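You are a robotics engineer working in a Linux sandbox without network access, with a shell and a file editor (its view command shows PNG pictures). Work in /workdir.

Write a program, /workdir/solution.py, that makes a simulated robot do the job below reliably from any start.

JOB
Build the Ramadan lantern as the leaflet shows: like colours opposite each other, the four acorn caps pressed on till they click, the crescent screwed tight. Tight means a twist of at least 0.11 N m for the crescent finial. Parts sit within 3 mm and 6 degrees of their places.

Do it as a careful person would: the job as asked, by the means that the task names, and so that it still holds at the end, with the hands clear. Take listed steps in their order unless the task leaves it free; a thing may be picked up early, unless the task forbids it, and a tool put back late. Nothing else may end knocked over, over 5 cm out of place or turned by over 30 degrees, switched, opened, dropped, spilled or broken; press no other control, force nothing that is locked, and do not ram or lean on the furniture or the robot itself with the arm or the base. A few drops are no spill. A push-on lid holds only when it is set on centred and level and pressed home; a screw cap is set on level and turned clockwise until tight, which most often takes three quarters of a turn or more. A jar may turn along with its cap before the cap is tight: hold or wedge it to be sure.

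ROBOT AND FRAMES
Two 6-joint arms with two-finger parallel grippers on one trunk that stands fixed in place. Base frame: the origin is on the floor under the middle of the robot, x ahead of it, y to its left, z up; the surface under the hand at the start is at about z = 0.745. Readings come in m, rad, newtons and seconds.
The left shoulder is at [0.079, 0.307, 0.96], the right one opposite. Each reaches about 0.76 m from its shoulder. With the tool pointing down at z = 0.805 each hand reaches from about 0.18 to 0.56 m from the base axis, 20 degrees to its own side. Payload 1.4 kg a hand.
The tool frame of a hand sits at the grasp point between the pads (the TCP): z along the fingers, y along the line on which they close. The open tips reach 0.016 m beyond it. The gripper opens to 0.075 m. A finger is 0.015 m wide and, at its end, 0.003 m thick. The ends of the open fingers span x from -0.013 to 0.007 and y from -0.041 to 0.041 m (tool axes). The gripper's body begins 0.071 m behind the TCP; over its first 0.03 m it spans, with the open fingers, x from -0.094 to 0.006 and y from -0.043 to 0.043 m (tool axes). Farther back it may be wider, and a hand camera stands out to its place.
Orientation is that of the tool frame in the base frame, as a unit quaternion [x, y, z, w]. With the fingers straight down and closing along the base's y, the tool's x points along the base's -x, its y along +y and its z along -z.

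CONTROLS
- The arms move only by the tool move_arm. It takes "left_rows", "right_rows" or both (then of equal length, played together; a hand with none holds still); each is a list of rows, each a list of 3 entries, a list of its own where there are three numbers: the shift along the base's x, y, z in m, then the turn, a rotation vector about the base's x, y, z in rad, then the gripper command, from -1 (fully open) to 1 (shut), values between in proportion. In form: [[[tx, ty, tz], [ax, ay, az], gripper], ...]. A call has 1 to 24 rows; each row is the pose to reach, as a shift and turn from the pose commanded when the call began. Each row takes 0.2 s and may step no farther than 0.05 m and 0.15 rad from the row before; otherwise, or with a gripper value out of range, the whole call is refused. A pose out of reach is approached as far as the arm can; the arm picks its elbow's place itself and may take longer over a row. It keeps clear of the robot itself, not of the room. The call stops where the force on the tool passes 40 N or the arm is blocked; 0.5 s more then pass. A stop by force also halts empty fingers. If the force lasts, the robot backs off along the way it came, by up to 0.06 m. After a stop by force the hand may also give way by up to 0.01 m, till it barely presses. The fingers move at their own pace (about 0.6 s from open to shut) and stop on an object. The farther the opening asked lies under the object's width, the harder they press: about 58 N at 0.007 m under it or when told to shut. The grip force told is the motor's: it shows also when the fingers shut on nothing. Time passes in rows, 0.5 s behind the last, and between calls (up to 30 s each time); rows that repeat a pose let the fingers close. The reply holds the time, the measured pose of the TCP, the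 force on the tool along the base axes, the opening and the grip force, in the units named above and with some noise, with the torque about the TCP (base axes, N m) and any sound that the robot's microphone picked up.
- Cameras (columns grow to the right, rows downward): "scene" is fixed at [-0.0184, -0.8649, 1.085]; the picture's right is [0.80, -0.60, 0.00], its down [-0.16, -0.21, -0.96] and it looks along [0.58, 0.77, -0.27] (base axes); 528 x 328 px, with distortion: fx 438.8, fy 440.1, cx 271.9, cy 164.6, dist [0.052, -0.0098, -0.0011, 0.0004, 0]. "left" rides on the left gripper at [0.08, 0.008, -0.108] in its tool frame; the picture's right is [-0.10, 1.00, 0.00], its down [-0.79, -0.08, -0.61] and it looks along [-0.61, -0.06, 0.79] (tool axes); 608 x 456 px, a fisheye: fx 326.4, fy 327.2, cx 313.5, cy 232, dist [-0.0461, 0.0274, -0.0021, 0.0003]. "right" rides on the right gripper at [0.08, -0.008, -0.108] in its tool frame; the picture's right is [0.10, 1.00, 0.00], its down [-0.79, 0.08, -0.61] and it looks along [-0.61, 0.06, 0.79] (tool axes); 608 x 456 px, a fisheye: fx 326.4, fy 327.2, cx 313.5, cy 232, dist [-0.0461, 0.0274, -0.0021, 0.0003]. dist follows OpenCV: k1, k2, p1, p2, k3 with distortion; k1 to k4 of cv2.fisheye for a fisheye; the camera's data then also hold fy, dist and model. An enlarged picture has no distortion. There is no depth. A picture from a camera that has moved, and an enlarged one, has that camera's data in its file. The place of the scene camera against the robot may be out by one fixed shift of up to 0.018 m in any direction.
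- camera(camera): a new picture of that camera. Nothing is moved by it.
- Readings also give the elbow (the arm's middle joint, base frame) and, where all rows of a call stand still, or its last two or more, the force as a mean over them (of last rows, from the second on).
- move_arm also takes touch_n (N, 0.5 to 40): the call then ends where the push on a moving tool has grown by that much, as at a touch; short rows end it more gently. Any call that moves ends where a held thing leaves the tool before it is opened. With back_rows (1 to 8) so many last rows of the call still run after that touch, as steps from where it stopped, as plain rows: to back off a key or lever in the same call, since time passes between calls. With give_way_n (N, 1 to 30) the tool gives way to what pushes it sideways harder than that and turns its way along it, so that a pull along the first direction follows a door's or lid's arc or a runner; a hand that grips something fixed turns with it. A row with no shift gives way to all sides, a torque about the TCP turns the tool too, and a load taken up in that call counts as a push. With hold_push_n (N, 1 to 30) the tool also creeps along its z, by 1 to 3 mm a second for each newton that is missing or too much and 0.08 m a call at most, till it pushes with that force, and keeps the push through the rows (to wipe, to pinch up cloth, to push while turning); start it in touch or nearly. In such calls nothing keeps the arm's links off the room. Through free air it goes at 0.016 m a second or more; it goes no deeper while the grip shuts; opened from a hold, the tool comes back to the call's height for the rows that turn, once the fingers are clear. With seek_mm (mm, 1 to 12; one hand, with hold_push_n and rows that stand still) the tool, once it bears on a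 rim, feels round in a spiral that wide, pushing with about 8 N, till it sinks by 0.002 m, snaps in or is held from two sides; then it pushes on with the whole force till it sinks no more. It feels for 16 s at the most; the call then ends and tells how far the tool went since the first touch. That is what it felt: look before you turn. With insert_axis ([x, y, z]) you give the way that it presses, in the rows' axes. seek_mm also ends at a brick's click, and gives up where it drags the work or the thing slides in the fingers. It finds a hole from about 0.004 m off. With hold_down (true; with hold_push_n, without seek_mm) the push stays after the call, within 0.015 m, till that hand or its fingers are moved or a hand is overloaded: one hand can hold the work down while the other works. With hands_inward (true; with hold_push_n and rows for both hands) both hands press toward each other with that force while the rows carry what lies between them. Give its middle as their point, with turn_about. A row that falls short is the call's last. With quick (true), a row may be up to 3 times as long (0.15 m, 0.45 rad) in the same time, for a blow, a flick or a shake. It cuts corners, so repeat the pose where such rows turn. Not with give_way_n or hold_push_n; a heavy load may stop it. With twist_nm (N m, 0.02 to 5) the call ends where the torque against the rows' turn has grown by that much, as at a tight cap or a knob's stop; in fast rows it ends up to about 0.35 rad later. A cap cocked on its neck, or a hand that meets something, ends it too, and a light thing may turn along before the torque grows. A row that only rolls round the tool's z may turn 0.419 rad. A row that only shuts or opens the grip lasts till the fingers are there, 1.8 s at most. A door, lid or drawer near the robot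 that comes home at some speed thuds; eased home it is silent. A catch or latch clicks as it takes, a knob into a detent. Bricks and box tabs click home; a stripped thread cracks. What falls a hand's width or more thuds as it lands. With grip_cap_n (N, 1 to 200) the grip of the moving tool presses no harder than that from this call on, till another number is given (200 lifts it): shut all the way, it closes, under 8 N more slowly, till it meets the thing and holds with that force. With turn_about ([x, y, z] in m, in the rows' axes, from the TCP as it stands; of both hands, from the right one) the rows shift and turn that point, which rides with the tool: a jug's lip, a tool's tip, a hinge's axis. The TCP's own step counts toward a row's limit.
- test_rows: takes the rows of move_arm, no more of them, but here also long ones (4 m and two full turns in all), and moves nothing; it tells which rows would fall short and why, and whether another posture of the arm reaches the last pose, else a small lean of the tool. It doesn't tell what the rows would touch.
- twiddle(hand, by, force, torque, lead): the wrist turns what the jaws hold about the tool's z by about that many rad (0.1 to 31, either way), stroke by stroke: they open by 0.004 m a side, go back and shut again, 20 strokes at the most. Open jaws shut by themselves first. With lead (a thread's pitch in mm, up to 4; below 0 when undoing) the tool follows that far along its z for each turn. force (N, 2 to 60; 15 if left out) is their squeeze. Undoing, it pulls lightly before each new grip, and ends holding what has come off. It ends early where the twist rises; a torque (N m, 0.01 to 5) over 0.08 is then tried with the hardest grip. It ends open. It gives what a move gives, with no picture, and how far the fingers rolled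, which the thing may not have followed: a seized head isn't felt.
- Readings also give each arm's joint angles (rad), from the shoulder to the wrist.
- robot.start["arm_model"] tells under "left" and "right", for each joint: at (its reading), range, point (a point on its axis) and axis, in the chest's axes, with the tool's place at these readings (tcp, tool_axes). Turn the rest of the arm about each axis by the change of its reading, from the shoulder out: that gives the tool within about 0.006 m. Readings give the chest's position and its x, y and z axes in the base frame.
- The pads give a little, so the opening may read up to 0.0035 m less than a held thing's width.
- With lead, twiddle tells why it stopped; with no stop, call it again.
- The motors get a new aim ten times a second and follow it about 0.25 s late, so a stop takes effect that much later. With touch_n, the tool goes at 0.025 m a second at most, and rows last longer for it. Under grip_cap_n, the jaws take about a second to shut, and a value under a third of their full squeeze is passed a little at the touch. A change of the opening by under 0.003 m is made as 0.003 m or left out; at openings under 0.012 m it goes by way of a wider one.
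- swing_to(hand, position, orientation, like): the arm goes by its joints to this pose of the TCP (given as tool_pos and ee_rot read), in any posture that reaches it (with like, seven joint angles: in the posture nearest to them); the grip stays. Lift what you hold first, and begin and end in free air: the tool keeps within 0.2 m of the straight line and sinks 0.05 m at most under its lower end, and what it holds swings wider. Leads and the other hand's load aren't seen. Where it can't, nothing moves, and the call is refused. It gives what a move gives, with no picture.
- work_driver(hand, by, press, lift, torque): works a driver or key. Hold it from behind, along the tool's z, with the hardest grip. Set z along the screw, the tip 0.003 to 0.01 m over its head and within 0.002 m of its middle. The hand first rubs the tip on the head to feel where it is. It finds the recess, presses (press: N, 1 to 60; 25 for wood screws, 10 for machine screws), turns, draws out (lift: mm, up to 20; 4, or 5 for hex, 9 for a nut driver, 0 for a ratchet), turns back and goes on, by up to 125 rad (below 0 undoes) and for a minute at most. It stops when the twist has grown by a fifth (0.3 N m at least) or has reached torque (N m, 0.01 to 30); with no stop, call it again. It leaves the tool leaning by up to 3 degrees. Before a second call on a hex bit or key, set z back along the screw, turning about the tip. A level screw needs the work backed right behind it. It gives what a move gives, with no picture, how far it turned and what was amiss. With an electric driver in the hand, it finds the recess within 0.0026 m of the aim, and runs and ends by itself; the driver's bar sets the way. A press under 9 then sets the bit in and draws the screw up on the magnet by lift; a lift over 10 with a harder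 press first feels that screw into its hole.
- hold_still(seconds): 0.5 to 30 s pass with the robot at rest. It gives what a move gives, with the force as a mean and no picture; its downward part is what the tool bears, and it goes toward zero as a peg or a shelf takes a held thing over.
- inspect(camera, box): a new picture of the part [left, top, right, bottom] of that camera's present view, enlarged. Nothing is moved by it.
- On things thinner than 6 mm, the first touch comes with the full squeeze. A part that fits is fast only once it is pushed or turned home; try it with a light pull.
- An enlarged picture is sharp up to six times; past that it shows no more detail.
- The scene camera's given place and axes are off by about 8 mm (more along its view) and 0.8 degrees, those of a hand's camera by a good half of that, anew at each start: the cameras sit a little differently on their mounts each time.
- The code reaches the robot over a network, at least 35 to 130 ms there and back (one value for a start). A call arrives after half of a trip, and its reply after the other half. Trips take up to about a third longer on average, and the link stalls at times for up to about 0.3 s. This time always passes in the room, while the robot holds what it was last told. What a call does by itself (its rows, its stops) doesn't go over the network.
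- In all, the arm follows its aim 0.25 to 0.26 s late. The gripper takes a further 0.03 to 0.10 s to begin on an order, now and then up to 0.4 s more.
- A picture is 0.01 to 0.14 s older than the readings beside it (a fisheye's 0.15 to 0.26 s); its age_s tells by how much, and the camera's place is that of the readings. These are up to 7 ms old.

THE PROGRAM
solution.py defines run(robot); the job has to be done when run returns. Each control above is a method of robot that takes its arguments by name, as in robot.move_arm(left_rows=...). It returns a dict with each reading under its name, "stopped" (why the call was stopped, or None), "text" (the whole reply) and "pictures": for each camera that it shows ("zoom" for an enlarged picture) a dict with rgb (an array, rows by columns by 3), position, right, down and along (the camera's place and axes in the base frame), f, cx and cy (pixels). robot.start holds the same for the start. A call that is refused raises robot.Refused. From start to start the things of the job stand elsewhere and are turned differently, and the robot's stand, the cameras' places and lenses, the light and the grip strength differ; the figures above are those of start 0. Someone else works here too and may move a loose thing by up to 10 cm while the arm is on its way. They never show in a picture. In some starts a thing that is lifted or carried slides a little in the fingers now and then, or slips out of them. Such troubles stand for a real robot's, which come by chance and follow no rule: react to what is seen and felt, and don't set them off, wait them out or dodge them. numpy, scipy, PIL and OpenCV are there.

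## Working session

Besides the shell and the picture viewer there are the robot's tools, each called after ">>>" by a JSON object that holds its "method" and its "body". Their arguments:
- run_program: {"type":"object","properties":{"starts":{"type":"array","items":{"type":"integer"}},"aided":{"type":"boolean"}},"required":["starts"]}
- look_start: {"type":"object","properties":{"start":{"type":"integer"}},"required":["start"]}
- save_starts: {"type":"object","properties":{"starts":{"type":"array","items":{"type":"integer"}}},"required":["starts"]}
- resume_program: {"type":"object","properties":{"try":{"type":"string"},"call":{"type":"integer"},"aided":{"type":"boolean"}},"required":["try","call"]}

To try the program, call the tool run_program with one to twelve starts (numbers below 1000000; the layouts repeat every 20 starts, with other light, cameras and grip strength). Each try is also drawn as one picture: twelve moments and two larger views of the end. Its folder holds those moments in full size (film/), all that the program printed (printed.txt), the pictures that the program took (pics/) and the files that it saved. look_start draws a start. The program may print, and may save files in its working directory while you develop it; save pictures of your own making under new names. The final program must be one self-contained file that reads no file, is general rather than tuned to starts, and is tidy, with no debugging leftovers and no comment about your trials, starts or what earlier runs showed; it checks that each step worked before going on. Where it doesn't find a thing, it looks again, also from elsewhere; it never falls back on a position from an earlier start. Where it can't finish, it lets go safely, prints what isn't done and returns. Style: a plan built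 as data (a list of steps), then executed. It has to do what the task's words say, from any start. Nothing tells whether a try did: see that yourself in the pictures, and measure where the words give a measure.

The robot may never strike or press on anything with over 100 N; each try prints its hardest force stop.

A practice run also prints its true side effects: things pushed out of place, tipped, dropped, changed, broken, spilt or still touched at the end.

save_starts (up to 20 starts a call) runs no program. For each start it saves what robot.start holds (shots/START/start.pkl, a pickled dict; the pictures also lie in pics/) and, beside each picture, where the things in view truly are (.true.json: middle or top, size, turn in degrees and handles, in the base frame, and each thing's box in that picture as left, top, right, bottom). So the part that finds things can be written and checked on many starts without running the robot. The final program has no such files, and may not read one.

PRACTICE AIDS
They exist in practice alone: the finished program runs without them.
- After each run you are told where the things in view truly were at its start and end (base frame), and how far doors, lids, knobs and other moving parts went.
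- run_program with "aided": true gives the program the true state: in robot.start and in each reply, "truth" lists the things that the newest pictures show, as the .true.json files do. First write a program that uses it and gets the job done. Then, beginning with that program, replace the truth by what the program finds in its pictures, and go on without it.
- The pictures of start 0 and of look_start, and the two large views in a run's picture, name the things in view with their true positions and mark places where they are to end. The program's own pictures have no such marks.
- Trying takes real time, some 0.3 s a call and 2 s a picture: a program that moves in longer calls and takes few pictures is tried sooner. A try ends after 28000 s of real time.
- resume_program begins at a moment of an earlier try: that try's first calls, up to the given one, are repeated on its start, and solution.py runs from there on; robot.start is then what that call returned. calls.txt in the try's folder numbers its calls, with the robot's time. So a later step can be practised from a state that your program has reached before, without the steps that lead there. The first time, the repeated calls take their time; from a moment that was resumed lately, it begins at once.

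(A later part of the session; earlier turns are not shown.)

```bash
cd /workdir && cat src/80_hands.py
```

```text
# ---------------------------------------------------------------------------- handling parts

PICK_HEIGHT = 44 * MM
HOVER = 4 * MM
LIGHT_PUSH = -1.2 * UP
FEELERS = ((0, 0), (2, 0), (-2, 0), (0, 1.7), (0, -1.7), (4, 0), (-4, 0))


class Handler(Bench):
    """Picks parts up, carries them and sets them down."""

    # choosing holds

    def holds(self, grips, poses, moves, without=(), among=None, slack=0.0):
        """The best hold for each arm and grip on a part in one of these poses."""
        found = []
        for arm in self.arms:
            obstacles = self.obstacles(arm, without)
            found += [best_hold(arm, grip, poses, moves, obstacles, slack) for grip in grips
                      if among is None or any(hold.arm is arm and hold.grip is grip for hold in among)]
        return [hold for hold in found if hold]

    def lift_for(self, thing):
        """How far a thing has to be lifted to be free."""
        if thing is not self.perched:
            return PICK_HEIGHT
        return max(PICK_HEIGHT, TABLE_Z + (ROD_TIP + 20) * MM - apply(thing.pose, thing.kind.shape.corners)[:, 2].min())

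    def takes(self, thing, among=None):
        """The holds by which a thing can be taken up; in a tight spot, also those that may brush its neighbours."""
        there = thing.kind.grips, thing.kind.alike(thing.pose), lifts(self.lift_for(thing))
        return self.holds(*there, among=among) or ([] if among else self.holds(*there, slack=2.5 * MM))

    def free_spots(self, arm, thing):
        """Flat places with much room around them and within easy reach, best first."""
        places = np.mgrid[0.2:0.6:0.01, -0.55:0.55:0.01].reshape(2, -1).T
        radius = np.ptp(thing.kind.shape.corners, axis=0).max() / 2
        places = places[self.table.holds(places, radius + 0.04)]
        places = np.c_[places, self.table.floor(places)]
        flat = np.vstack([apply(pose, shape.skin) for shape, pose in self.fixtures])
        tall = np.vstack([apply(pose, shape.skin) for shape, pose in self.bodies(without=[thing])])
        edge, room = (cKDTree(points[:, :2]).query(places[:, :2])[0] - radius for points in (flat, tall))
        reach = np.linalg.norm(places[:, :2] - arm.model.stand[:2, 3], axis=1)
        merit = np.minimum(room, 0.09) + 0.3 * np.minimum(edge, 0.05) - 0.4 * np.abs(reach - 0.33)
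        spots = []
        for index in sorted(np.flatnonzero((edge > 0.012) & (room > 0.02)), key=lambda index: -merit[index]):
            if len(spots) < 3 and all(np.linalg.norm(places[index] - spot) > 0.06 for spot in spots):
                spots.append(places[index])
        return spots

    def plan_detour(self, thing, takes, gives):
        """The best way to set a thing down so that it can be taken for its goal, as (cost, take, put)."""
        kind, best = thing.kind, (np.inf, None, None)
        for spot in self.free_spots(min(takes, key=lambda hold: hold.cost).arm, thing):
            for pose in kind.ways_to_rest(spot):
                there = kind.grips, kind.alike(pose), lifts(PICK_HEIGHT), [thing]
                onward = best_pair(self.holds(*there, gives), gives)[0]
                if onward < best[0]:
                    cost, take, put = best_pair(takes, self.holds(*there, takes))
                    best = min(best, (cost + onward, take, put), key=lambda plan: plan[0])
            if best[1]:
                break
        return best

    # the hand's work

    def grasp(self, thing, doubt, take):
        """Shuts the fingers on a thing, whose pose has that covariance, after a second look from just above it.

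        Returns the pose that the tool was to have.
        """
        arm, kind = take.arm, thing.kind
        self.go(arm, shift(z=PICK_HEIGHT) @ take.tool, take.grip.opening)
        picture = arm.look(surroundings(kind.shape, thing.pose, 6 * MM))
        roots = np.linalg.cholesky(doubt + ARM_DRIFT), spread_about(shift(*thing.middle), thing.pose, (4, 4, 2), (3, 3, 6))
        fit = likeliest(picture, kind.shape, thing.pose, roots, self.bodies(without=[thing]), kind.colour)
        if fit.quality < GOOD_FIT:
            raise Lost(f"the {kind.name} has moved")
        tool = fit.pose @ inverse(thing.pose) @ take.tool
        thing.pose = fit.pose
        self.reach_down(arm, tool, 16 * MM)
        self.shut(arm, take.grip, kind)
        return tool

    def pick(self, thing, fit, take):
        """Takes up a thing that has just been examined."""
        arm, kind = take.arm, thing.kind
        tool = self.grasp(thing, 2 * fit.covariance, take)
        missed = difference(inverse(arm.tool) @ tool, np.eye(4))
        arm.way_out = tool[2, 3] + self.lift_for(thing)
        self.loose.remove(thing)
        arm.held = Thing(kind, nudged(np.eye(4), missed * [1, 0, 1, 0, 1, 0]) @ inverse(take.grip.pose))
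        arm.weight, arm.weight_at = kind.weight, arm.held.middle
        self.withdraw(arm)
        self.check_hold(arm)

    def reach_down(self, arm, tool, height):
        """Brings the open fingers straight down to a pose, having settled at that height over it."""
        arm.way_out = arm.aim[2, 3]
        arm.settle(shift(z=height) @ tool, 1.8 * MM)
        for _ in range(3):
            arm.glide(tool, 4 * MM)
            if np.linalg.norm(difference(arm.tool, tool)[:3]) < 1.8 * MM:
                break
        if np.linalg.norm(difference(arm.tool, tool)[:3]) > 3.5 * MM:
            raise Lost("something is in the fingers' way")

    def shut(self, arm, grip, kind):
        arm.grip = grip
        arm.set_gap(0, 2)
        if not grip.closed_on(arm.width):
            raise Lost(f"the fingers missed the {kind.name}")

    def withdraw(self, arm):
        """Lifts the hand straight out from among the things."""
        if arm.way_out is not None:
            arm.glide(shift(z=arm.way_out - arm.aim[2, 3]) @ arm.aim, 7 * MM, 1)
        arm.way_out = None

    def check_hold(self, arm):
        """Sees how the part sits in the fingers."""
        kind = arm.held.kind
        if arm.grip.closed_on(arm.width):
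            picture = arm.look(surroundings(kind.shape, arm.tool @ arm.held.pose, 8 * MM))
            guess, pads = picture.tool @ arm.held.pose, picture.tool @ shift(z=arm.grip.pad)
            roots = [spread_about(pads, guess, *sizes) for sizes in (((0.6, 0.4, 0.5), (0.4, 0.5, 0.4)), ((4, 0.7, 4), (1.5, 8, 1.5)))]
            fit = likeliest(picture, kind.shape, guess, roots[:1 if kind.flat else 2], self.bodies(), kind.colour)
            if fit.quality > GOOD_FIT:
                arm.held.pose = inverse(picture.tool) @ fit.pose
                return
        raise Lost(f"the {kind.name} is not in the fingers as it should be")

    def watch_hold(self, arm):
        """Has the other arm see how a flat part hangs over the lantern, since the hand's own camera sees it edge on."""
        kind, watcher = arm.held.kind, self.other(arm)
        lantern, hand = self.sight_lantern(arm)[0], (gripper_shape(arm.width), arm.tool)
        pose = arm.tool @ arm.held.pose
        target = (kind.middle(pose) + apply(lantern, 0.1 * UP)) / 2
        with self.avoiding((arm.shape, arm.tool), (FOREARM, arm.model.frames(arm.joints)[2])):
            postures = self.viewpoints(watcher, target, (0.28, 0.38), (5, 55), 25)
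            if not len(postures):
                raise Trouble(f"there is no place to look at the {kind.name} from")
            tools = watcher.model.tool(postures)
            facing = np.abs(unit((tools @ watcher.model.mount)[:, :3, 3] - target) @ pose[:3, 1])
            both = np.vstack([surroundings(kind.shape, pose, 10 * MM), apply(lantern, BASE.shape.corners)])
            try:
                self.move(watcher, tools[np.argmax(facing.clip(max=0.7) - 0.1 * np.abs(postures - watcher.joints).max(1))])
                seen, picture = self.sight_lantern(watcher, both, [hand])
            finally:
                self.move(watcher, high_pose(watcher, *PARKING))
        change = seen @ inverse(lantern)
        root = spread_about(change @ arm.tool, change @ pose, (4, 0.8, 4), (0.6, 8, 0.6))
        fit = fit_shape(picture, kind.shape, change @ pose, root, self.bodies() + [hand], kind.colour)
        if fit.quality < GOOD_FIT:
            raise Lost(f"the {kind.name} is not in the fingers as it should be")
        arm.held.pose = inverse(change @ arm.tool) @ fit.pose

    def carry(self, arm, poses, moves, height):
        """Carries the held part to that height over the easiest of these poses, and returns this pose."""
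        grip = replace(arm.grip, pose=inverse(arm.held.pose))
        hold = best_hold(arm, grip, poses, moves, self.obstacles(arm), 3 * MM)
        if hold is None:
            raise Trouble(f"the {arm.held.kind.name} cannot be set down as it is held")
        self.go(arm, shift(z=height) @ hold.tool)
        arm.way_out = arm.aim[2, 3]
        return hold.pose

    def feel_down(self, arm, tool, rim, depth, tries=None):
        """Sets the held part lightly on a rim, that high over its seat, till it sinks by the depth.

        Where it does not, it is wiggled, then lifted and set on a little aside. Returns the seat that it has found.
        """
        angles = np.arange(1, 17) * np.pi / 4
        sizes = 4 * MM * np.minimum(1, np.minimum(np.arange(1, 17), np.arange(16)[::-1]) / 4)
        across = unit(tool[:2, 1])
        for number, (ahead, aside) in enumerate(FEELERS[:tries]):
            place = shift(*(ahead * across[::-1] * [1, -1] + aside * across) * MM) @ tool
            if number:
                arm.glide(shift(z=rim + HOVER) @ place, 2 * MM, 6)
            goal = shift(z=rim - depth) @ place
            arm.glide(goal, 2 * MM, 5, LIGHT_PUSH)
            if arm.tool[2, 3] > goal[2, 3]:
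                arm.shake_through(shift(sizes * np.cos(angles), sizes * np.sin(angles)) @ goal, 4)
            if arm.tool[2, 3] < goal[2, 3] and np.linalg.norm(difference(arm.tool, goal)[:2]) < 5.5 * MM:
                return place
        raise Trouble(f"the {arm.held.kind.name} does not go in")

    def release(self, arm):
        """Lets the held part go where it is and lifts the hand off. Returns the part as a loose thing."""
        thing = Thing(arm.held.kind, arm.tool @ arm.held.pose)
        width = 2 * np.abs(apply(arm.held.pose, thing.kind.shape.corners)[:, 1]).max()
        arm.weight = 0.0
        arm.glide(arm.tool, rest=3)
        arm.set_gap(max(width + 10 * MM, arm.grip.opening) if width < 0.05 else arm.grip.opening)
        arm.held = None
        self.loose.append(thing)
        self.withdraw(arm)
        return thing

    def put_down(self, arm, poses):
        """Sets the held part on the table in one of these poses, and returns it as a loose thing."""
        tool = self.carry(arm, poses, lifts(PICK_HEIGHT), PICK_HEIGHT) @ inverse(arm.held.pose)
        arm.settle(shift(z=10 * MM) @ tool)
        arm.glide(shift(z=-2 * MM) @ tool, 2 * MM, 5, LIGHT_PUSH)
        return self.release(arm)

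    def set_aside(self, arm):
        """Puts the held part down wherever there is room."""
        kind = arm.held.kind
        poses = [kind.alike(pose) for spot in self.free_spots(arm, arm.held) for pose in kind.ways_to_rest(spot)]
        return self.put_down(arm, np.reshape(poses, (-1, 4, 4)))

    def fetch(self, kind, grips, poses, moves):
        """Gets a part of that kind into a hand, in one of the grips and so that it can be brought to one of the poses."""
        things = [thing for thing in ([self.perched] if self.perched else self.loose) if thing.kind is kind]
        if not things:
            raise Lost(f"no {kind.name} is in view")
        gives = self.holds(grips, poses, moves, things)
        if not gives:
            raise Trouble(f"the place of the {kind.name} is out of reach")
        thing = min(things, key=lambda thing: min(best_pair(self.takes(thing, gives), gives)[0], 10 + self.random.random()))
        for _ in range(3):
            fit = self.locate(thing)
            takes = self.takes(thing)
            if not takes:
                raise Trouble(f"the {kind.name} cannot be got at")
            cost, take, put = best_pair(takes, gives)
            detour = self.plan_detour(thing, takes, gives) if cost > 4 else (np.inf,)
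            if cost < detour[0] + 0.5:
                return self.pick(thing, fit, take)
            if detour[0] == np.inf:
                break
            _, take, put = detour
            self.pick(thing, fit, take)
            thing = self.put_down(take.arm, kind.alike(put.pose))
        raise Trouble(f"the {kind.name} cannot be turned the right way")
```

```bash
cd /workdir && cat src/40_arm.py src/57_kinds.py
```

```text
# ---------------------------------------------------------------------------- arms

FRICTION_BAND = np.array([6, 17, -12, 10, 11, 9]) * 1e-3
USUAL_LAG = np.array([0, 0.3, 3, -2, 0, 0]) * 1e-3
ROWS_PER_CALL = 24
UP, NO_PUSH = np.array([0.0, 0.0, 1.0]), np.zeros(3)


class Arm:
    """One arm with its camera. It is commanded by joint angles and steered by true poses of the tool."""

    def __init__(self, robot, name):
        self.robot, self.name = robot, name
        self.side = 1 if name == "right" else -1
        self.shoulder = shift(SHOULDER_X, -self.side * SHOULDER_Y, SHOULDER_Z)
        self.note(robot.start)
        self.lens = robot.start["pictures"][name]
        self.model = ArmModel(self.shoulder, inverse(self.nominal(self.joints)) @ camera_pose(self.lens))
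        self.goal = self.command = self.joints
        self.command_known = False
        self.gap = FULL_GAP
        self.lag = USUAL_LAG
        self.push = NO_PUSH
        self.weight, self.weight_at = 0.0, np.zeros(3)
        self.wood = USUAL_WOOD
        self.heard = ""
        self.held = None         # the part in the hand, with its pose in the tool's frame
        self.grip = None         # how it was taken
        self.way_out = None      # while the hand is down among things: the height at which it is free again

    def nominal(self, joints):
        """The tool pose as the robot itself reckons it."""
        return self.shoulder @ joint_frames(joints)[-1]

    def note(self, reply):
        """Keeps a reply's readings; the tool's position makes the rounded joint angles finer."""
        q = reply[f"{self.name}_joint angles"]
        joints = np.array([self.side * q[0], q[1], q[3], q[4], self.side * (q[5] - np.pi / 2), self.side * q[6]])
        places = self.nominal(joints + np.vstack([np.zeros(6), 1e-5 * np.eye(6)]))[:, :3, 3]
        slopes = (places[1:] - places[0]).T / 1e-5
        miss = reply[f"{self.name}_tool_pos"] - places[0]
        self.joints = joints + slopes.T @ np.linalg.solve(slopes @ slopes.T + 0.1 * np.eye(3), miss)
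        self.width = reply[f"{self.name}_grip_width"]
        self.reply = reply

    @property
    def tool(self):
        return self.model.tool(self.joints, self.command - self.joints)

    @property
    def aim(self):
        """The pose at which the tool is meant to be."""
        return self.model.tool(self.goal)

    @property
    def shape(self):
        """The hand with what it holds."""
        if self.held:
            return gripper_shape(self.width).add(self.held.kind.shape, self.held.pose)
        return gripper_shape(max(self.gap, self.width))

    def take_command(self):
        """Makes the robot's commanded pose a known one, at the arm's present posture. Needs free air."""
        pose = self.nominal(self.joints)
        try:
            reply = self.robot.swing_to(hand=self.name, position=pose[:3, 3].tolist(),
                                        orientation=Rotation.from_matrix(pose[:3, :3]).as_quat().tolist())
        except self.robot.Refused:
            return
        self.goal = self.command = self.joints
        self.command_known = not reply["stopped"]
        self.note(reply)

    def play(self, commands, **options):
        """Sends joint commands, one a row. Returns why the robot stopped, or None."""
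        grip = float(np.clip(1 - 2 * self.gap / FULL_GAP, -1, 1))
        for first in range(0, len(commands), ROWS_PER_CALL):
            batch = np.array(commands[first:first + ROWS_PER_CALL])
            changes = difference(self.nominal(batch), self.nominal(self.command))
            rows = [[change[:3].tolist(), change[3:].tolist(), grip] for change in changes]
            self.note(self.robot.move_arm(**{f"{self.name}_rows": rows}, **options))
            self.heard += self.reply["text"]
            short = "out of reach" in self.reply["text"]
            stop = self.reply["stopped"] or ("it fell short" if short and np.abs(batch[-1] - self.joints).max() > 0.04 else None)
            self.command_known &= not (stop or short)
            self.command = batch[-1]
            if stop:
                self.goal = self.command = self.joints
                return stop
        return None

    def follow(self, postures, push=NO_PUSH, swing=0.0):
        """Goes through the postures, a row each, bearing the load and pushing with a force."""
        lead = strain_for(postures, self.weight * UP, self.weight_at) + strain_for(postures, push, np.zeros(3))
        self.goal = postures[-1]
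        stop = self.play(postures + lead + swing - self.lag)
        if stop:
            raise Trouble(f"the {self.name} arm was stopped: {stop}")

    def travel(self, postures, speed=1.0):
        """A brisk move through free air, in rows as long as is allowed, easing in and out."""
        corners = np.vstack([self.goal, postures])
        fine = np.vstack([corners[:1]] + [np.linspace(a, b, 13)[1:] for a, b in zip(corners, corners[1:])])
        poses = self.nominal(fine)
        steps = difference(poses[1:], poses[:-1])
        effort = np.maximum(np.linalg.norm(steps[:, :3], axis=1) / 0.044, np.linalg.norm(steps[:, 3:], axis=1) / 0.13)
        done = np.r_[0, np.cumsum(effort / speed + 1e-9)]
        shares = np.r_[0.5, np.ones(max(0, int(np.ceil(done[-1] - 1.2)))), 0.5, 0.2]
        marks = np.cumsum(shares) / shares.sum() * done[-1]
        self.follow(np.stack([np.interp(marks, done, fine[:, j]) for j in range(6)], 1))

    def shake_through(self, poses, rest=0, push=None):
        """Follows the poses, a row each, and stays on the last for some rows more. The push changes gradually.

        The commands swing to and fro across the joints' friction, so that no joint sticks short of its goal.
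        """
        postures = self.model.joints(np.concatenate([poses, np.repeat(poses[-1:], rest + 1, 0)]))
        if joint_room(postures).min() < -0.01:
            raise Trouble(f"a pose is out of the {self.name} arm's reach")
        swing = np.r_[np.full(len(poses), 1.25), np.linspace(1.3, 0.6, rest), 0]
        swing = np.outer(swing * (-1) ** np.arange(len(swing))[::-1], FRICTION_BAND)
        swing += 0.5 * np.abs(FRICTION_BAND) * np.tanh(np.diff(postures, axis=0, prepend=[self.goal]) / 0.003)
        before, self.push = self.push, self.push if push is None else push
        ramp = (np.arange(1, len(swing) + 1) / max(1, np.linalg.norm(self.push - before) / 1.5)).clip(max=1)
        self.follow(postures, before + np.outer(ramp, self.push - before), swing)

    def glide(self, goal, step=5 * MM, rest=7, push=NO_PUSH):
        """An exact move on a straight line."""
        change = difference(goal, self.aim)
        count = max(np.linalg.norm(change[:3]) / step, np.linalg.norm(change[3:]) / min(0.08, 8 * step),
                    np.linalg.norm(push - self.push) / 1.5 - rest)
        self.shake_through(between(self.aim, goal, int(count) + 1), rest, push)

    def settle(self, goal, within=1.0 * MM, step=8 * MM):
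        """Brings the tool to a pose in free air, and learns how far the joints rest from their commands."""
        for _ in range(3):
            self.glide(goal, step, rest=8)
            late = self.joints - self.goal
            self.lag = self.lag + 0.15 * late + 0.6 * (late - late.clip(-0.006, 0.006))
            if np.linalg.norm(difference(self.tool, goal)[:3] * [1, 1, 0.5]) < within:
                return

    def twist(self, poses, torque):
        """Turns through the poses, a row each. Returns whether the torque against the turn has grown by that much."""
        postures = self.model.joints(poses)
        self.goal = postures[-1]
        stop = self.play(postures + strain_for(postures, self.push, np.zeros(3)) - self.lag, twist_nm=torque)
        if stop and "twist" not in stop and "torque" not in stop:
            raise Trouble(f"the {self.name} arm was stopped: {stop}")
        return bool(stop)

    def relax(self):
        """Takes all push off the tool, where it stands."""
        self.goal, self.push = self.joints, NO_PUSH
        self.play(np.linspace(self.command, self.joints, int(np.abs(self.joints - self.command).max() / 0.03) + 2)[1:])

    def set_gap(self, gap, rows=1):
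        self.gap = float(np.clip(gap, 0, FULL_GAP))
        self.play([self.command] * rows)

    def look(self, points=None):
        """A picture; given world points, an enlarged one of the part of the view that holds them."""
        if points is None:
            shot = self.robot.camera(camera=self.name)["pictures"][self.name]
        else:
            pixels = Picture(self.lens, self.model, self.joints, 0.0, self.gap).project(points)
            size = np.array(self.lens["rgb"].shape[1::-1])
            low, high = pixels.min(0).clip(0, size), pixels.max(0).clip(0, size)
            half = np.clip((high - low).max() / 2, 60, 200)
            centre = ((low + high) / 2).clip(half, size - half)
            box = np.r_[centre - half, centre + half].astype(int).tolist()
            shot = self.robot.inspect(camera=self.name, box=box)["pictures"]["zoom"]
        joints = solve_joints(inverse(self.shoulder) @ camera_pose(shot) @ inverse(self.model.nominal_mount))
        picture = Picture(shot, self.model, joints, self.command - joints, self.width, self.wood)
        if points is None:
            self.wood = picture.measure_wood()
        return picture

    def viewpoint(self, target, distance, heading, tilt, lean=0.0, above=10 * DEG):
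        """Tool pose(s) that show the target at that distance and that angle above the middle of the picture."""
        frame = tool_frame(heading, tilt, lean)
        sight = self.model.mount @ turn(X, above) @ shift(z=distance)
        return shift(*target) @ frame @ shift(*-np.moveaxis(sight[..., :3, 3], -1, 0))

    def bearing(self, point):
        """The direction from the shoulder to a point."""
        return np.arctan2(point[1] - self.shoulder[1, 3], point[0] - self.shoulder[0, 3])
# ---------------------------------------------------------------------------- the parts

@dataclass(eq=False)
class Grip:
    """The tool's pose in a part's frame, with the part's width there and how far out on the pads it lies."""
    pose: np.ndarray
    width: float
    pad: float
    cost: float = 0.0

    @property
    def opening(self):
        return min(FULL_GAP, max(self.width + 13 * MM, 18 * MM))

    def closed_on(self, width):
        """Whether fingers that have shut to this width have the part between them."""
        return max(self.width - 3.5 * MM, 1 * MM) < width < self.width + 2.5 * MM

    @cached_property
    def fingers(self):
        return fingers_shape(self.opening)


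def grips(contact, width, pad, tilts, best=0, across=0, lean=0, cost=0.0):
    """Grips on one point of a part, from several tilts; the fingers close along its y, turned by across and lean."""
    return [Grip(shift(*np.array(contact) * MM) @ tool_frame(across * DEG, tilt * DEG, lean * DEG) @ shift(z=-pad * MM),
                 width * MM, pad * MM, cost + abs(tilt - best) / 100) for tilt in tilts]


@dataclass(eq=False)
class Kind:
    """A kind of thing. It looks the same after a turn by period about its z (0: after any turn)."""
    name: str
    colour: int
    shape: Shape
    period: float
    count: int
    spacing: float
    rests: list
    grips: list = field(default_factory=list)
    weight: float = 0.0
    reversible: bool = False

    @cached_property
    def centre(self):
        return (self.shape.corners.min(0) + self.shape.corners.max(0)) / 2

    @cached_property
    def flat(self):
        return np.ptp(self.shape.corners, axis=0).min() < 4 * MM

    def middle(self, pose):
        return apply(pose, self.centre)

    def ways_to_rest(self, place, yaw=0.0):
        """The poses in which the thing can rest at a place, a twelfth of a turn apart."""
        spans = [max(self.period, 0.01) if rest[2, 2] > 0.99 else 2 * np.pi for rest in self.rests]
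        return np.concatenate([shift(*place) @ turn(Z, yaw + np.arange(0, span - 0.005, 30 * DEG)) @ rest
                               for rest, span in zip(self.rests, spans)])

    def alike(self, pose):
        """The poses in which the thing fills the same room. Among those of a round one are the level ones."""
        if not self.period:
            pose = pose @ turn(Z, np.arctan2(pose[2, 1], pose[2, 0]))
        poses = pose @ turn(Z, np.arange(0, 2 * np.pi - 0.01, self.period or 15 * DEG))
        if self.reversible:
            poses = np.concatenate([poses, poses @ shift(*2 * self.centre) @ turn(X, np.pi)])
        return poses


def resting(shape, orientation):
    """The pose in which a shape, turned so, lies on the plane z = 0 around the origin."""
    corners = apply(orientation, shape.corners)
    low, high = corners.min(0), corners.max(0)
    return shift(-(low[0] + high[0]) / 2, -(low[1] + high[1]) / 2, -low[2]) @ orientation


def part(name, colour, shape, period, count, spacing, orientations, all_grips, weight, reversible=False):
    rests = [resting(shape, each) for each in orientations]
    return Kind(name, colour, shape, period * DEG, count, spacing * MM, rests, all_grips, weight, reversible)


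UPRIGHT, LYING = np.eye(4), turn(X, 90 * DEG)
LEAFLET = Kind("leaflet", PALE, leaflet_shape(), 80 * DEG, 1, 0.2, [turn(Z, -40 * DEG)])   # it faces the robot
BASE = Kind("base", BRASS, base_shape(), np.pi / 2, 1, 0.1, [UPRIGHT],
            [grip for across in range(0, 360, 45) for grip in grips((ROD_OFFSET, ROD_OFFSET, 75), 4.8, 2, (0, 15, 30), across=across)])
HOLDER = part("candle holder", BRASS, holder_shape(), 0, 1, 30, [UPRIGHT],
              grips((0, 0, 14.5), 40, 11.5, range(-30, 46, 5)), 0.7)
CANDLE = part("candle", PALE, candle_shape(), 0, 1, 25, [UPRIGHT, LYING],
              grips((0, 0, 37), 30, 8, range(-30, 71, 10)), 0.35)
PILLAR = part("pillar", BRASS, pillar_shape(), 90, 4, 16, [UPRIGHT, LYING],
              grips((0, 0, 82), 15.6, 4, range(-20, 51, 10)) + grips((0, 0, 82), 15.6, 12, (65, 75, 85)), 1.4, reversible=True)
PANE_GRIPS = grips((0, 0, 76), 3, 5, range(-30, 41, 10))
RED_PANE = part("red pane", RED, pane_shape(), 180, 2, 40, [UPRIGHT, LYING], PANE_GRIPS, 0.3, reversible=True)
GREEN_PANE = part("green pane", GREEN, RED_PANE.shape, 180, 2, 40, [UPRIGHT, LYING], PANE_GRIPS, 0.3, reversible=True)
TOP = part("top plate", BRASS, top_shape(), 90, 1, 80, [UPRIGHT],
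           grips((0, 0, 11.5), 55.8, 10.5, range(-20, 41, 10)), 0.8)
PRESSING_GRIPS = grips((0, 0, 9), 14.9, 12, range(-10, 31, 10))
CAP = part("acorn cap", BRASS, cap_shape(), 0, 4, 13, [LYING, UPRIGHT],
           PRESSING_GRIPS + grips((0, 0, 9), 14.9, 12, range(60, 131, 5), best=70)
           + grips((0, 0, 9), 14.9, 12, range(-130, -49, 10), best=-55, cost=0.5)
           + grips((0, 0, 9), 14.9, 14.5, (-110, -90, -70, 70, 90, 110), cost=1)
           + [grip for lean in (90, -90) for grip in grips((0, 0, 10), 20, 12, [0], lean=lean, cost=2)], 0.1)
DOME = part("dome", BRASS, dome_shape(), 90, 1, 40, [UPRIGHT],
            grips((0, 0, 10), 58, 10, range(-20, 41, 10)), 0.8)
CRESCENT = part("crescent", BRASS, crescent_shape(), 180, 1, 25, [turn(X, 100 * DEG)],
                grips((0, 0, 6), 16.9, 12, range(80, 141, 5), best=90, across=90)
                + grips((0, 0, 6), 16.9, 12, range(-130, -59, 5), best=-65, across=90, cost=0.3), 0.2)
TURNING_GRIPS = grips((0, 0, 22.5), 5, 14, range(-20, 21, 10))
LARGEST_FIRST = (TOP, DOME, RED_PANE, GREEN_PANE, PILLAR, HOLDER, CANDLE, CRESCENT, CAP)
```

```bash
cd /workdir && cat src/70_bench.py
```

```text
# ---------------------------------------------------------------------------- the workplace

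SURVEY_VIEWS = ((0.27, 0.34, 0, 0, 0), (0.40, 0.35, 0, 10, 0), (0.46, 0.33, 70, 0, -15),
                (0.45, 0.16, 20, 15, 0), (0.36, 0.02, 45, 12, 0), (0.30, 0.16, -35, 5, 0))
SURVEY_HEIGHT = 1.0
PARKING = (0.23, 0.34, 0, 0, 0)
NARROW_GAP = 16 * MM
OPEN_HAND = gripper_shape(FULL_GAP)
KEEP_OUT = Shape().slab(ring(330, 12), 0, 135)
GOOD_FIT = 0.45
ARM_DRIFT = spread(1.0, 0.5, 0.2, 0.4) ** 2


class Lost(Trouble):
    """A thing is not where it was thought to be."""


@dataclass(eq=False)
class Thing:
    kind: Kind
    pose: np.ndarray

    @property
    def middle(self):
        return self.kind.middle(self.pose)


def high_pose(arm, x, out, inward, tilt, lean):
    """A pose high over the table, mirrored for the arm: out is toward its own side, inward the heading away from it."""
    return shift(x, -arm.side * out, SURVEY_HEIGHT) @ tool_frame(arm.side * inward * DEG, tilt * DEG, arm.side * lean * DEG)


def levelled(pose, height):
    return shift(*pose[:2, 3], height) @ turn(Z, yaw_of(pose))


def likeliest(picture, shape, guess, roots, others=(), colour=None):
    """Fits a shape that is most likely near the guess (the first spread), but may be farther off (a second one)."""
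    fits = [fit_shape(picture, shape, guess, root, others, colour, tries) for root, tries in zip(roots, (1, 3))]
    return fits[-1] if fits[-1].quality > fits[0].quality + 0.05 else fits[0]


def fit_resting(picture, kind, guess, others, tries):
    """Fits a thing that rests on the table about there; one that does not rest in its usual way counts for less."""
    upright = guess[2, 2] > 0.99
    root = spread_about(shift(*kind.middle(guess)), guess, (6, 6, 0.7 if upright else 1.5), (0.4, 0.4, 12) if upright else (7, 7, 12))
    fit = fit_shape(picture, kind.shape, guess, root, others, kind.colour, tries)
    fit.quality -= 0.07 * (abs(guess[2, 2] - kind.rests[0][2, 2]) > 0.5)
    return fit


def about(point, rotation):
    """The move(s) that rotate about a point."""
    return shift(*point) @ rotation @ shift(*-point)


def surroundings(shape, pose, margin):
    """Points that span a placed shape with a margin around it."""
    corners = shape.corners[::1 + len(shape.corners) // 400]
    return (apply(pose, corners)[:, None] + margin * np.vstack([np.eye(3), -np.eye(3)])).reshape(-1, 3)


class Bench:
    """The robot's arms and what they know of the table."""

    def __init__(self, robot):
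        self.arms = [Arm(robot, "right"), Arm(robot, "left")]
        self.table = Table()
        self.lantern = None      # the pose of the base
        self.built = []          # the parts in the lantern, with poses in its frame
        self.loose = []
        self.fixtures = []
        self.active = None       # the arm that is not parked
        self.random = np.random.default_rng(0)

    # what is where

    def assembly(self):
        """The lantern as far as it is built, as a kind of thing."""
        shape = Shape().add(BASE.shape)
        for thing in self.built:
            shape.add(thing.kind.shape, thing.pose)
        return replace(BASE, shape=shape)

    def bodies(self, without=()):
        """The shapes and poses of all things on the table."""
        bodies = [(thing.kind.shape, thing.pose) for thing in self.loose if thing not in without]
        if self.lantern is not None and BASE not in without:
            bodies += [(BASE.shape, self.lantern)]
            bodies += [(thing.kind.shape, self.lantern @ thing.pose) for thing in self.built if thing not in without]
        return bodies

    def on_lantern(self, point):
        return np.abs(apply(inverse(self.lantern), point)[:2]).max() < 60 * MM

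    @property
    def perched(self):
        """The part that has been let go on the lantern and is not known to be in its seat, if there is one."""
        return next((thing for thing in self.loose if self.on_lantern(thing.middle)), None)

    def other(self, arm):
        return self.arms[arm is self.arms[0]]

    def obstacles(self, arm, without=()):
        robot = [(OPEN_HAND, high_pose(self.other(arm), *PARKING))]
        robot += [(ARM_STAND, shift(*each.model.stand[:3, 3])) for each in self.arms]
        return Obstacles(self.table, self.bodies(without) + self.fixtures + robot)

    def nearest_arm(self, point):
        return min(self.arms, key=lambda arm: np.linalg.norm(point[:2] - arm.model.stand[:2, 3]))

    @contextmanager
    def avoiding(self, *bodies):
        """Keeps the hands clear of some more bodies for a while."""
        self.fixtures += bodies
        try:
            yield
        finally:
            del self.fixtures[-len(bodies):]

    # getting about

    def move(self, arm, pose):
        """Takes the tool to a pose through free air."""
        goal = arm.model.joints(pose)
        way = find_way(arm, arm.shape, goal, self.obstacles(arm)) if joint_room(goal) > 0 else None
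        if way is None:
            raise Trouble(f"there is no free way for the {arm.name} hand")
        arm.travel(way)
        if not arm.command_known:
            arm.take_command()

    def go(self, arm, pose, gap=None):
        """The same, once the other arm has got out of the way."""
        if self.active not in (None, arm):
            self.park(self.active)
        self.active = arm
        if gap is not None:
            arm.gap = gap
        self.move(arm, pose)

    def park(self, arm):
        self.go(arm, high_pose(arm, *PARKING))
        self.active = None

    def viewpoints(self, arm, target, distances, tilts, count, margin=25 * MM):
        """Postures, picked at random, from which the arm can look at the target."""
        draw = lambda low, high: self.random.uniform(low, high, 3000)
        poses = arm.viewpoint(target, draw(*distances), arm.bearing(target) + draw(-110, 110) * DEG,
                              draw(*tilts) * DEG, draw(-30, 30) * DEG, draw(10, 22) * DEG)
        obstacles, hand = self.obstacles(arm), arm.shape
        postures = arm.model.joints(poses[arm.model.room(poses) > 0.1])
        free = (joints for joints in postures if abs(joints[4]) < 1.0 and obstacles.room(arm, hand, joints) > margin)
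        return np.array(list(itertools.islice(free, count))).reshape(-1, 6)

    # looking round

    def overview(self, arm, scatter=0.0):
        """Wide pictures of the arm's half of the table."""
        pictures = []
        for view in SURVEY_VIEWS:
            pose = high_pose(arm, *view + scatter * self.random.uniform(-1, 1, 5) * (0.025, 0.025, 25, 8, 8))
            if arm.model.room(pose) > 0.02 and self.obstacles(arm).clearance(OPEN_HAND, pose) > 15 * MM:
                self.go(arm, pose, NARROW_GAP)
                pictures.append(arm.look())
        return pictures

    def tray_views(self, arm):
        """Wide pictures of the trays on the arm's side, from places far apart."""
        pictures = []
        for pose, _ in self.table.trays:
            if arm is self.nearest_arm(pose[:3, 3]):
                with self.avoiding((KEEP_OUT, pose)):
                    tools = arm.model.tool(self.viewpoints(arm, pose[:3, 3], (0.27, 0.33), (-20, 30), 60))
                    eyes = (tools @ arm.model.mount)[:, :3, 3]
                    gaps = np.linalg.norm(eyes - eyes[:1], axis=1)
                    for _ in range(min(4, len(tools))):
                        best = gaps.argmax()
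                        gaps = np.minimum(gaps if pictures else np.inf, np.linalg.norm(eyes - eyes[best], axis=1))
                        self.go(arm, tools[best], NARROW_GAP)
                        pictures.append(arm.look())
        return pictures

    def map_table(self, pictures):
        """Finds the table, its trays, the leaflet and the base."""
        survey = Survey(pictures)
        if survey.table is None:
            raise Trouble("the table is not in view")
        self.table = survey.table
        self.fixtures = [(tray_shape(*half / MM), pose) for pose, half in self.table.trays]
        self.fixtures += [(LEAFLET.shape, pose) for _, pose in survey.find(LEAFLET, 1)]
        self.find_lantern(survey)
        return survey

    def find_lantern(self, survey):
        for shape, pose in self.fixtures:
            if shape is LEAFLET.shape:
                survey.explain(LEAFLET_PROP, pose)
        assembly = self.assembly()
        found = survey.find(assembly, 1)
        if not found:
            raise Lost("the base is not in view")
        pose = levelled(found[0][1], TABLE_Z)
        if self.lantern is None:
            self.lantern = pose
        change = difference(pose, self.lantern)
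        change[5] = wrapped(change[5], BASE.period)
        if np.linalg.norm(change[:2]) > 12 * MM or abs(change[5]) > 10 * DEG:
            self.lantern = nudged(self.lantern, change)
        survey.explain(assembly.shape, self.lantern)

    def take_stock(self, survey):
        """Finds the parts that are not in the lantern yet."""
        self.loose = [self.perched] if self.perched else []
        known = self.built + self.loose
        for kind in LARGEST_FIRST:
            for _, pose in survey.find(kind, kind.count - sum(thing.kind is kind for thing in known)):
                survey.explain(kind.shape, pose)
                self.loose.append(Thing(kind, pose))

    def look_round(self):
        """Finds all things anew, from other places than before; with a part in one hand, only the lantern."""
        arms = sorted((arm for arm in self.arms if not arm.held), key=lambda arm: arm is not self.active)
        survey = Survey([picture for arm in arms for picture in self.overview(arm, 1.0) + self.tray_views(arm)], self.table)
        self.find_lantern(survey)
        if len(arms) == 2:
            self.take_stock(survey)

    def calibrate(self, arm):
        """Looks at the base from many sides, until the arm's errors are known."""
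        arm.gap = FULL_GAP
        calibration = Calibration(arm, self.lantern)
        postures = self.viewpoints(arm, self.lantern[:3, 3] + [0, 0, 0.03], (0.22, 0.34), (-25, 55), 120)
        agreeing = 0
        for _ in range(min(18, len(postures))):
            doubts = calibration.doubts(postures)
            best = np.argmax(np.linalg.slogdet(doubts)[1] - np.abs(postures - arm.joints).max(1))
            self.go(arm, arm.model.tool(postures[best]))
            postures = np.delete(postures, best, 0)
            picture = arm.look(surroundings(BASE.shape, self.lantern, 15 * MM))
            fit = fit_shape(picture, BASE.shape, self.lantern, np.linalg.cholesky(doubts[best] + 4 * VIEW_NOISE))
            if fit.quality > 0.55:
                agreeing = calibration.add(picture, fit)
            if agreeing >= 10:
                break
        if agreeing < 8:
            raise Trouble(f"the {arm.name} arm's views of the base do not agree")

    def square_up(self):
        """Moves the frame of the map, which the first sight of the base has set, to lie square to the shoulders."""
        right, left = (arm.model.stand[:2, 3] for arm in self.arms)
        move = shift(SHOULDER_X) @ turn(Z, np.arctan2(*(left - right))) @ shift(*-(left + right) / 2)
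        self.lantern = move @ self.lantern
        for arm in self.arms:
            errors = arm.model.errors.copy()
            errors[4] = difference(move @ arm.model.stand, arm.shoulder)
            arm.model = arm.model.with_errors(errors)

    def get_bearings(self):
        for arm in self.arms:
            arm.take_command()
        self.park(self.arms[1])
        pictures = {arm: self.overview(arm) for arm in self.arms}
        self.map_table(sum(pictures.values(), []))
        for arm in self.arms[::-1]:
            pictures[arm] += self.tray_views(arm)
            with self.avoiding((KEEP_OUT, self.lantern)):
                self.calibrate(arm)
        self.square_up()
        for arm in self.arms:
            for picture in pictures[arm]:
                picture.place(arm.model)
        self.take_stock(self.map_table(sum(pictures.values(), [])))
        self.fixtures += [(RACK, thing.pose) for thing in self.loose if thing.kind.flat]

    # looking closely

    def examine(self, arm, kind, pose, others):
        """Goes where the thing shows well and fits it there; the pose need only be rough."""
        middle, size = kind.middle(pose), np.ptp(kind.shape.corners, axis=0).max()
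        if self.active not in (None, arm):
            self.park(self.active)
        postures = self.viewpoints(arm, middle, (0.18 + 0.4 * size, 0.21 + 0.6 * size), (-15, 35), 12)
        if not len(postures):
            raise Trouble(f"there is no place to look at the {kind.name} from")
        shown = np.array([len(Picture(arm.lens, arm.model, joints, 0.0, arm.gap).edges(kind.shape, pose, others)[0])
                          for joints in postures])
        self.go(arm, arm.model.tool(postures[np.argmax(shown / (shown.max() + 1) - 0.1 * np.abs(postures - arm.joints).max(1))]))
        picture = arm.look(surroundings(kind.shape, pose, 14 * MM))
        if kind is not BASE and self.on_lantern(middle):
            roots = spread_about(shift(*middle), pose, (2, 2, 2), (2, 2, 4)), spread_about(shift(*middle), pose, (4, 4, 5), (8, 8, 15))
            fit = likeliest(picture, kind.shape, pose, roots, others, kind.colour)
        else:
            guesses = kind.ways_to_rest([*middle[:2], self.table.floor(middle)], yaw_of(pose))
            fit = max((fit_resting(picture, kind, guess, others, 1 + 6 // len(guesses)) for guess in guesses), key=Fit.merit)
        if fit.quality < GOOD_FIT:
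            raise Lost(f"the {kind.name} is not where it was")
        return fit

    def locate(self, thing):
        """Looks at a loose thing closely. If it is not there, it is struck off."""
        try:
            fit = self.examine(self.nearest_arm(thing.middle), thing.kind, thing.pose, self.bodies(without=[thing]))
        except Lost:
            self.loose.remove(thing)
            raise
        thing.pose = fit.pose
        return fit

    def sight_lantern(self, arm, focus=None, in_front=()):
        """The lantern's pose as the arm's camera sees it now; focus is the world points to enlarge."""
        shape = self.assembly().shape
        picture = arm.look(surroundings(shape, self.lantern, 3 * MM) if focus is None else focus)
        others = self.bodies(without=[BASE]) + list(in_front)
        others += [(each.held.kind.shape, each.tool @ each.held.pose) for each in self.arms if each.held]
        fit = likeliest(picture, shape, self.lantern, (spread(1.2, 0.4, 0.15, 0.6), spread(5, 0.7, 0.2, 3)), others)
        if fit.quality < GOOD_FIT:
            raise Lost("the lantern is not where it was")
        self.lantern = levelled(fit.pose, TABLE_Z)
        return fit.pose, picture
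```

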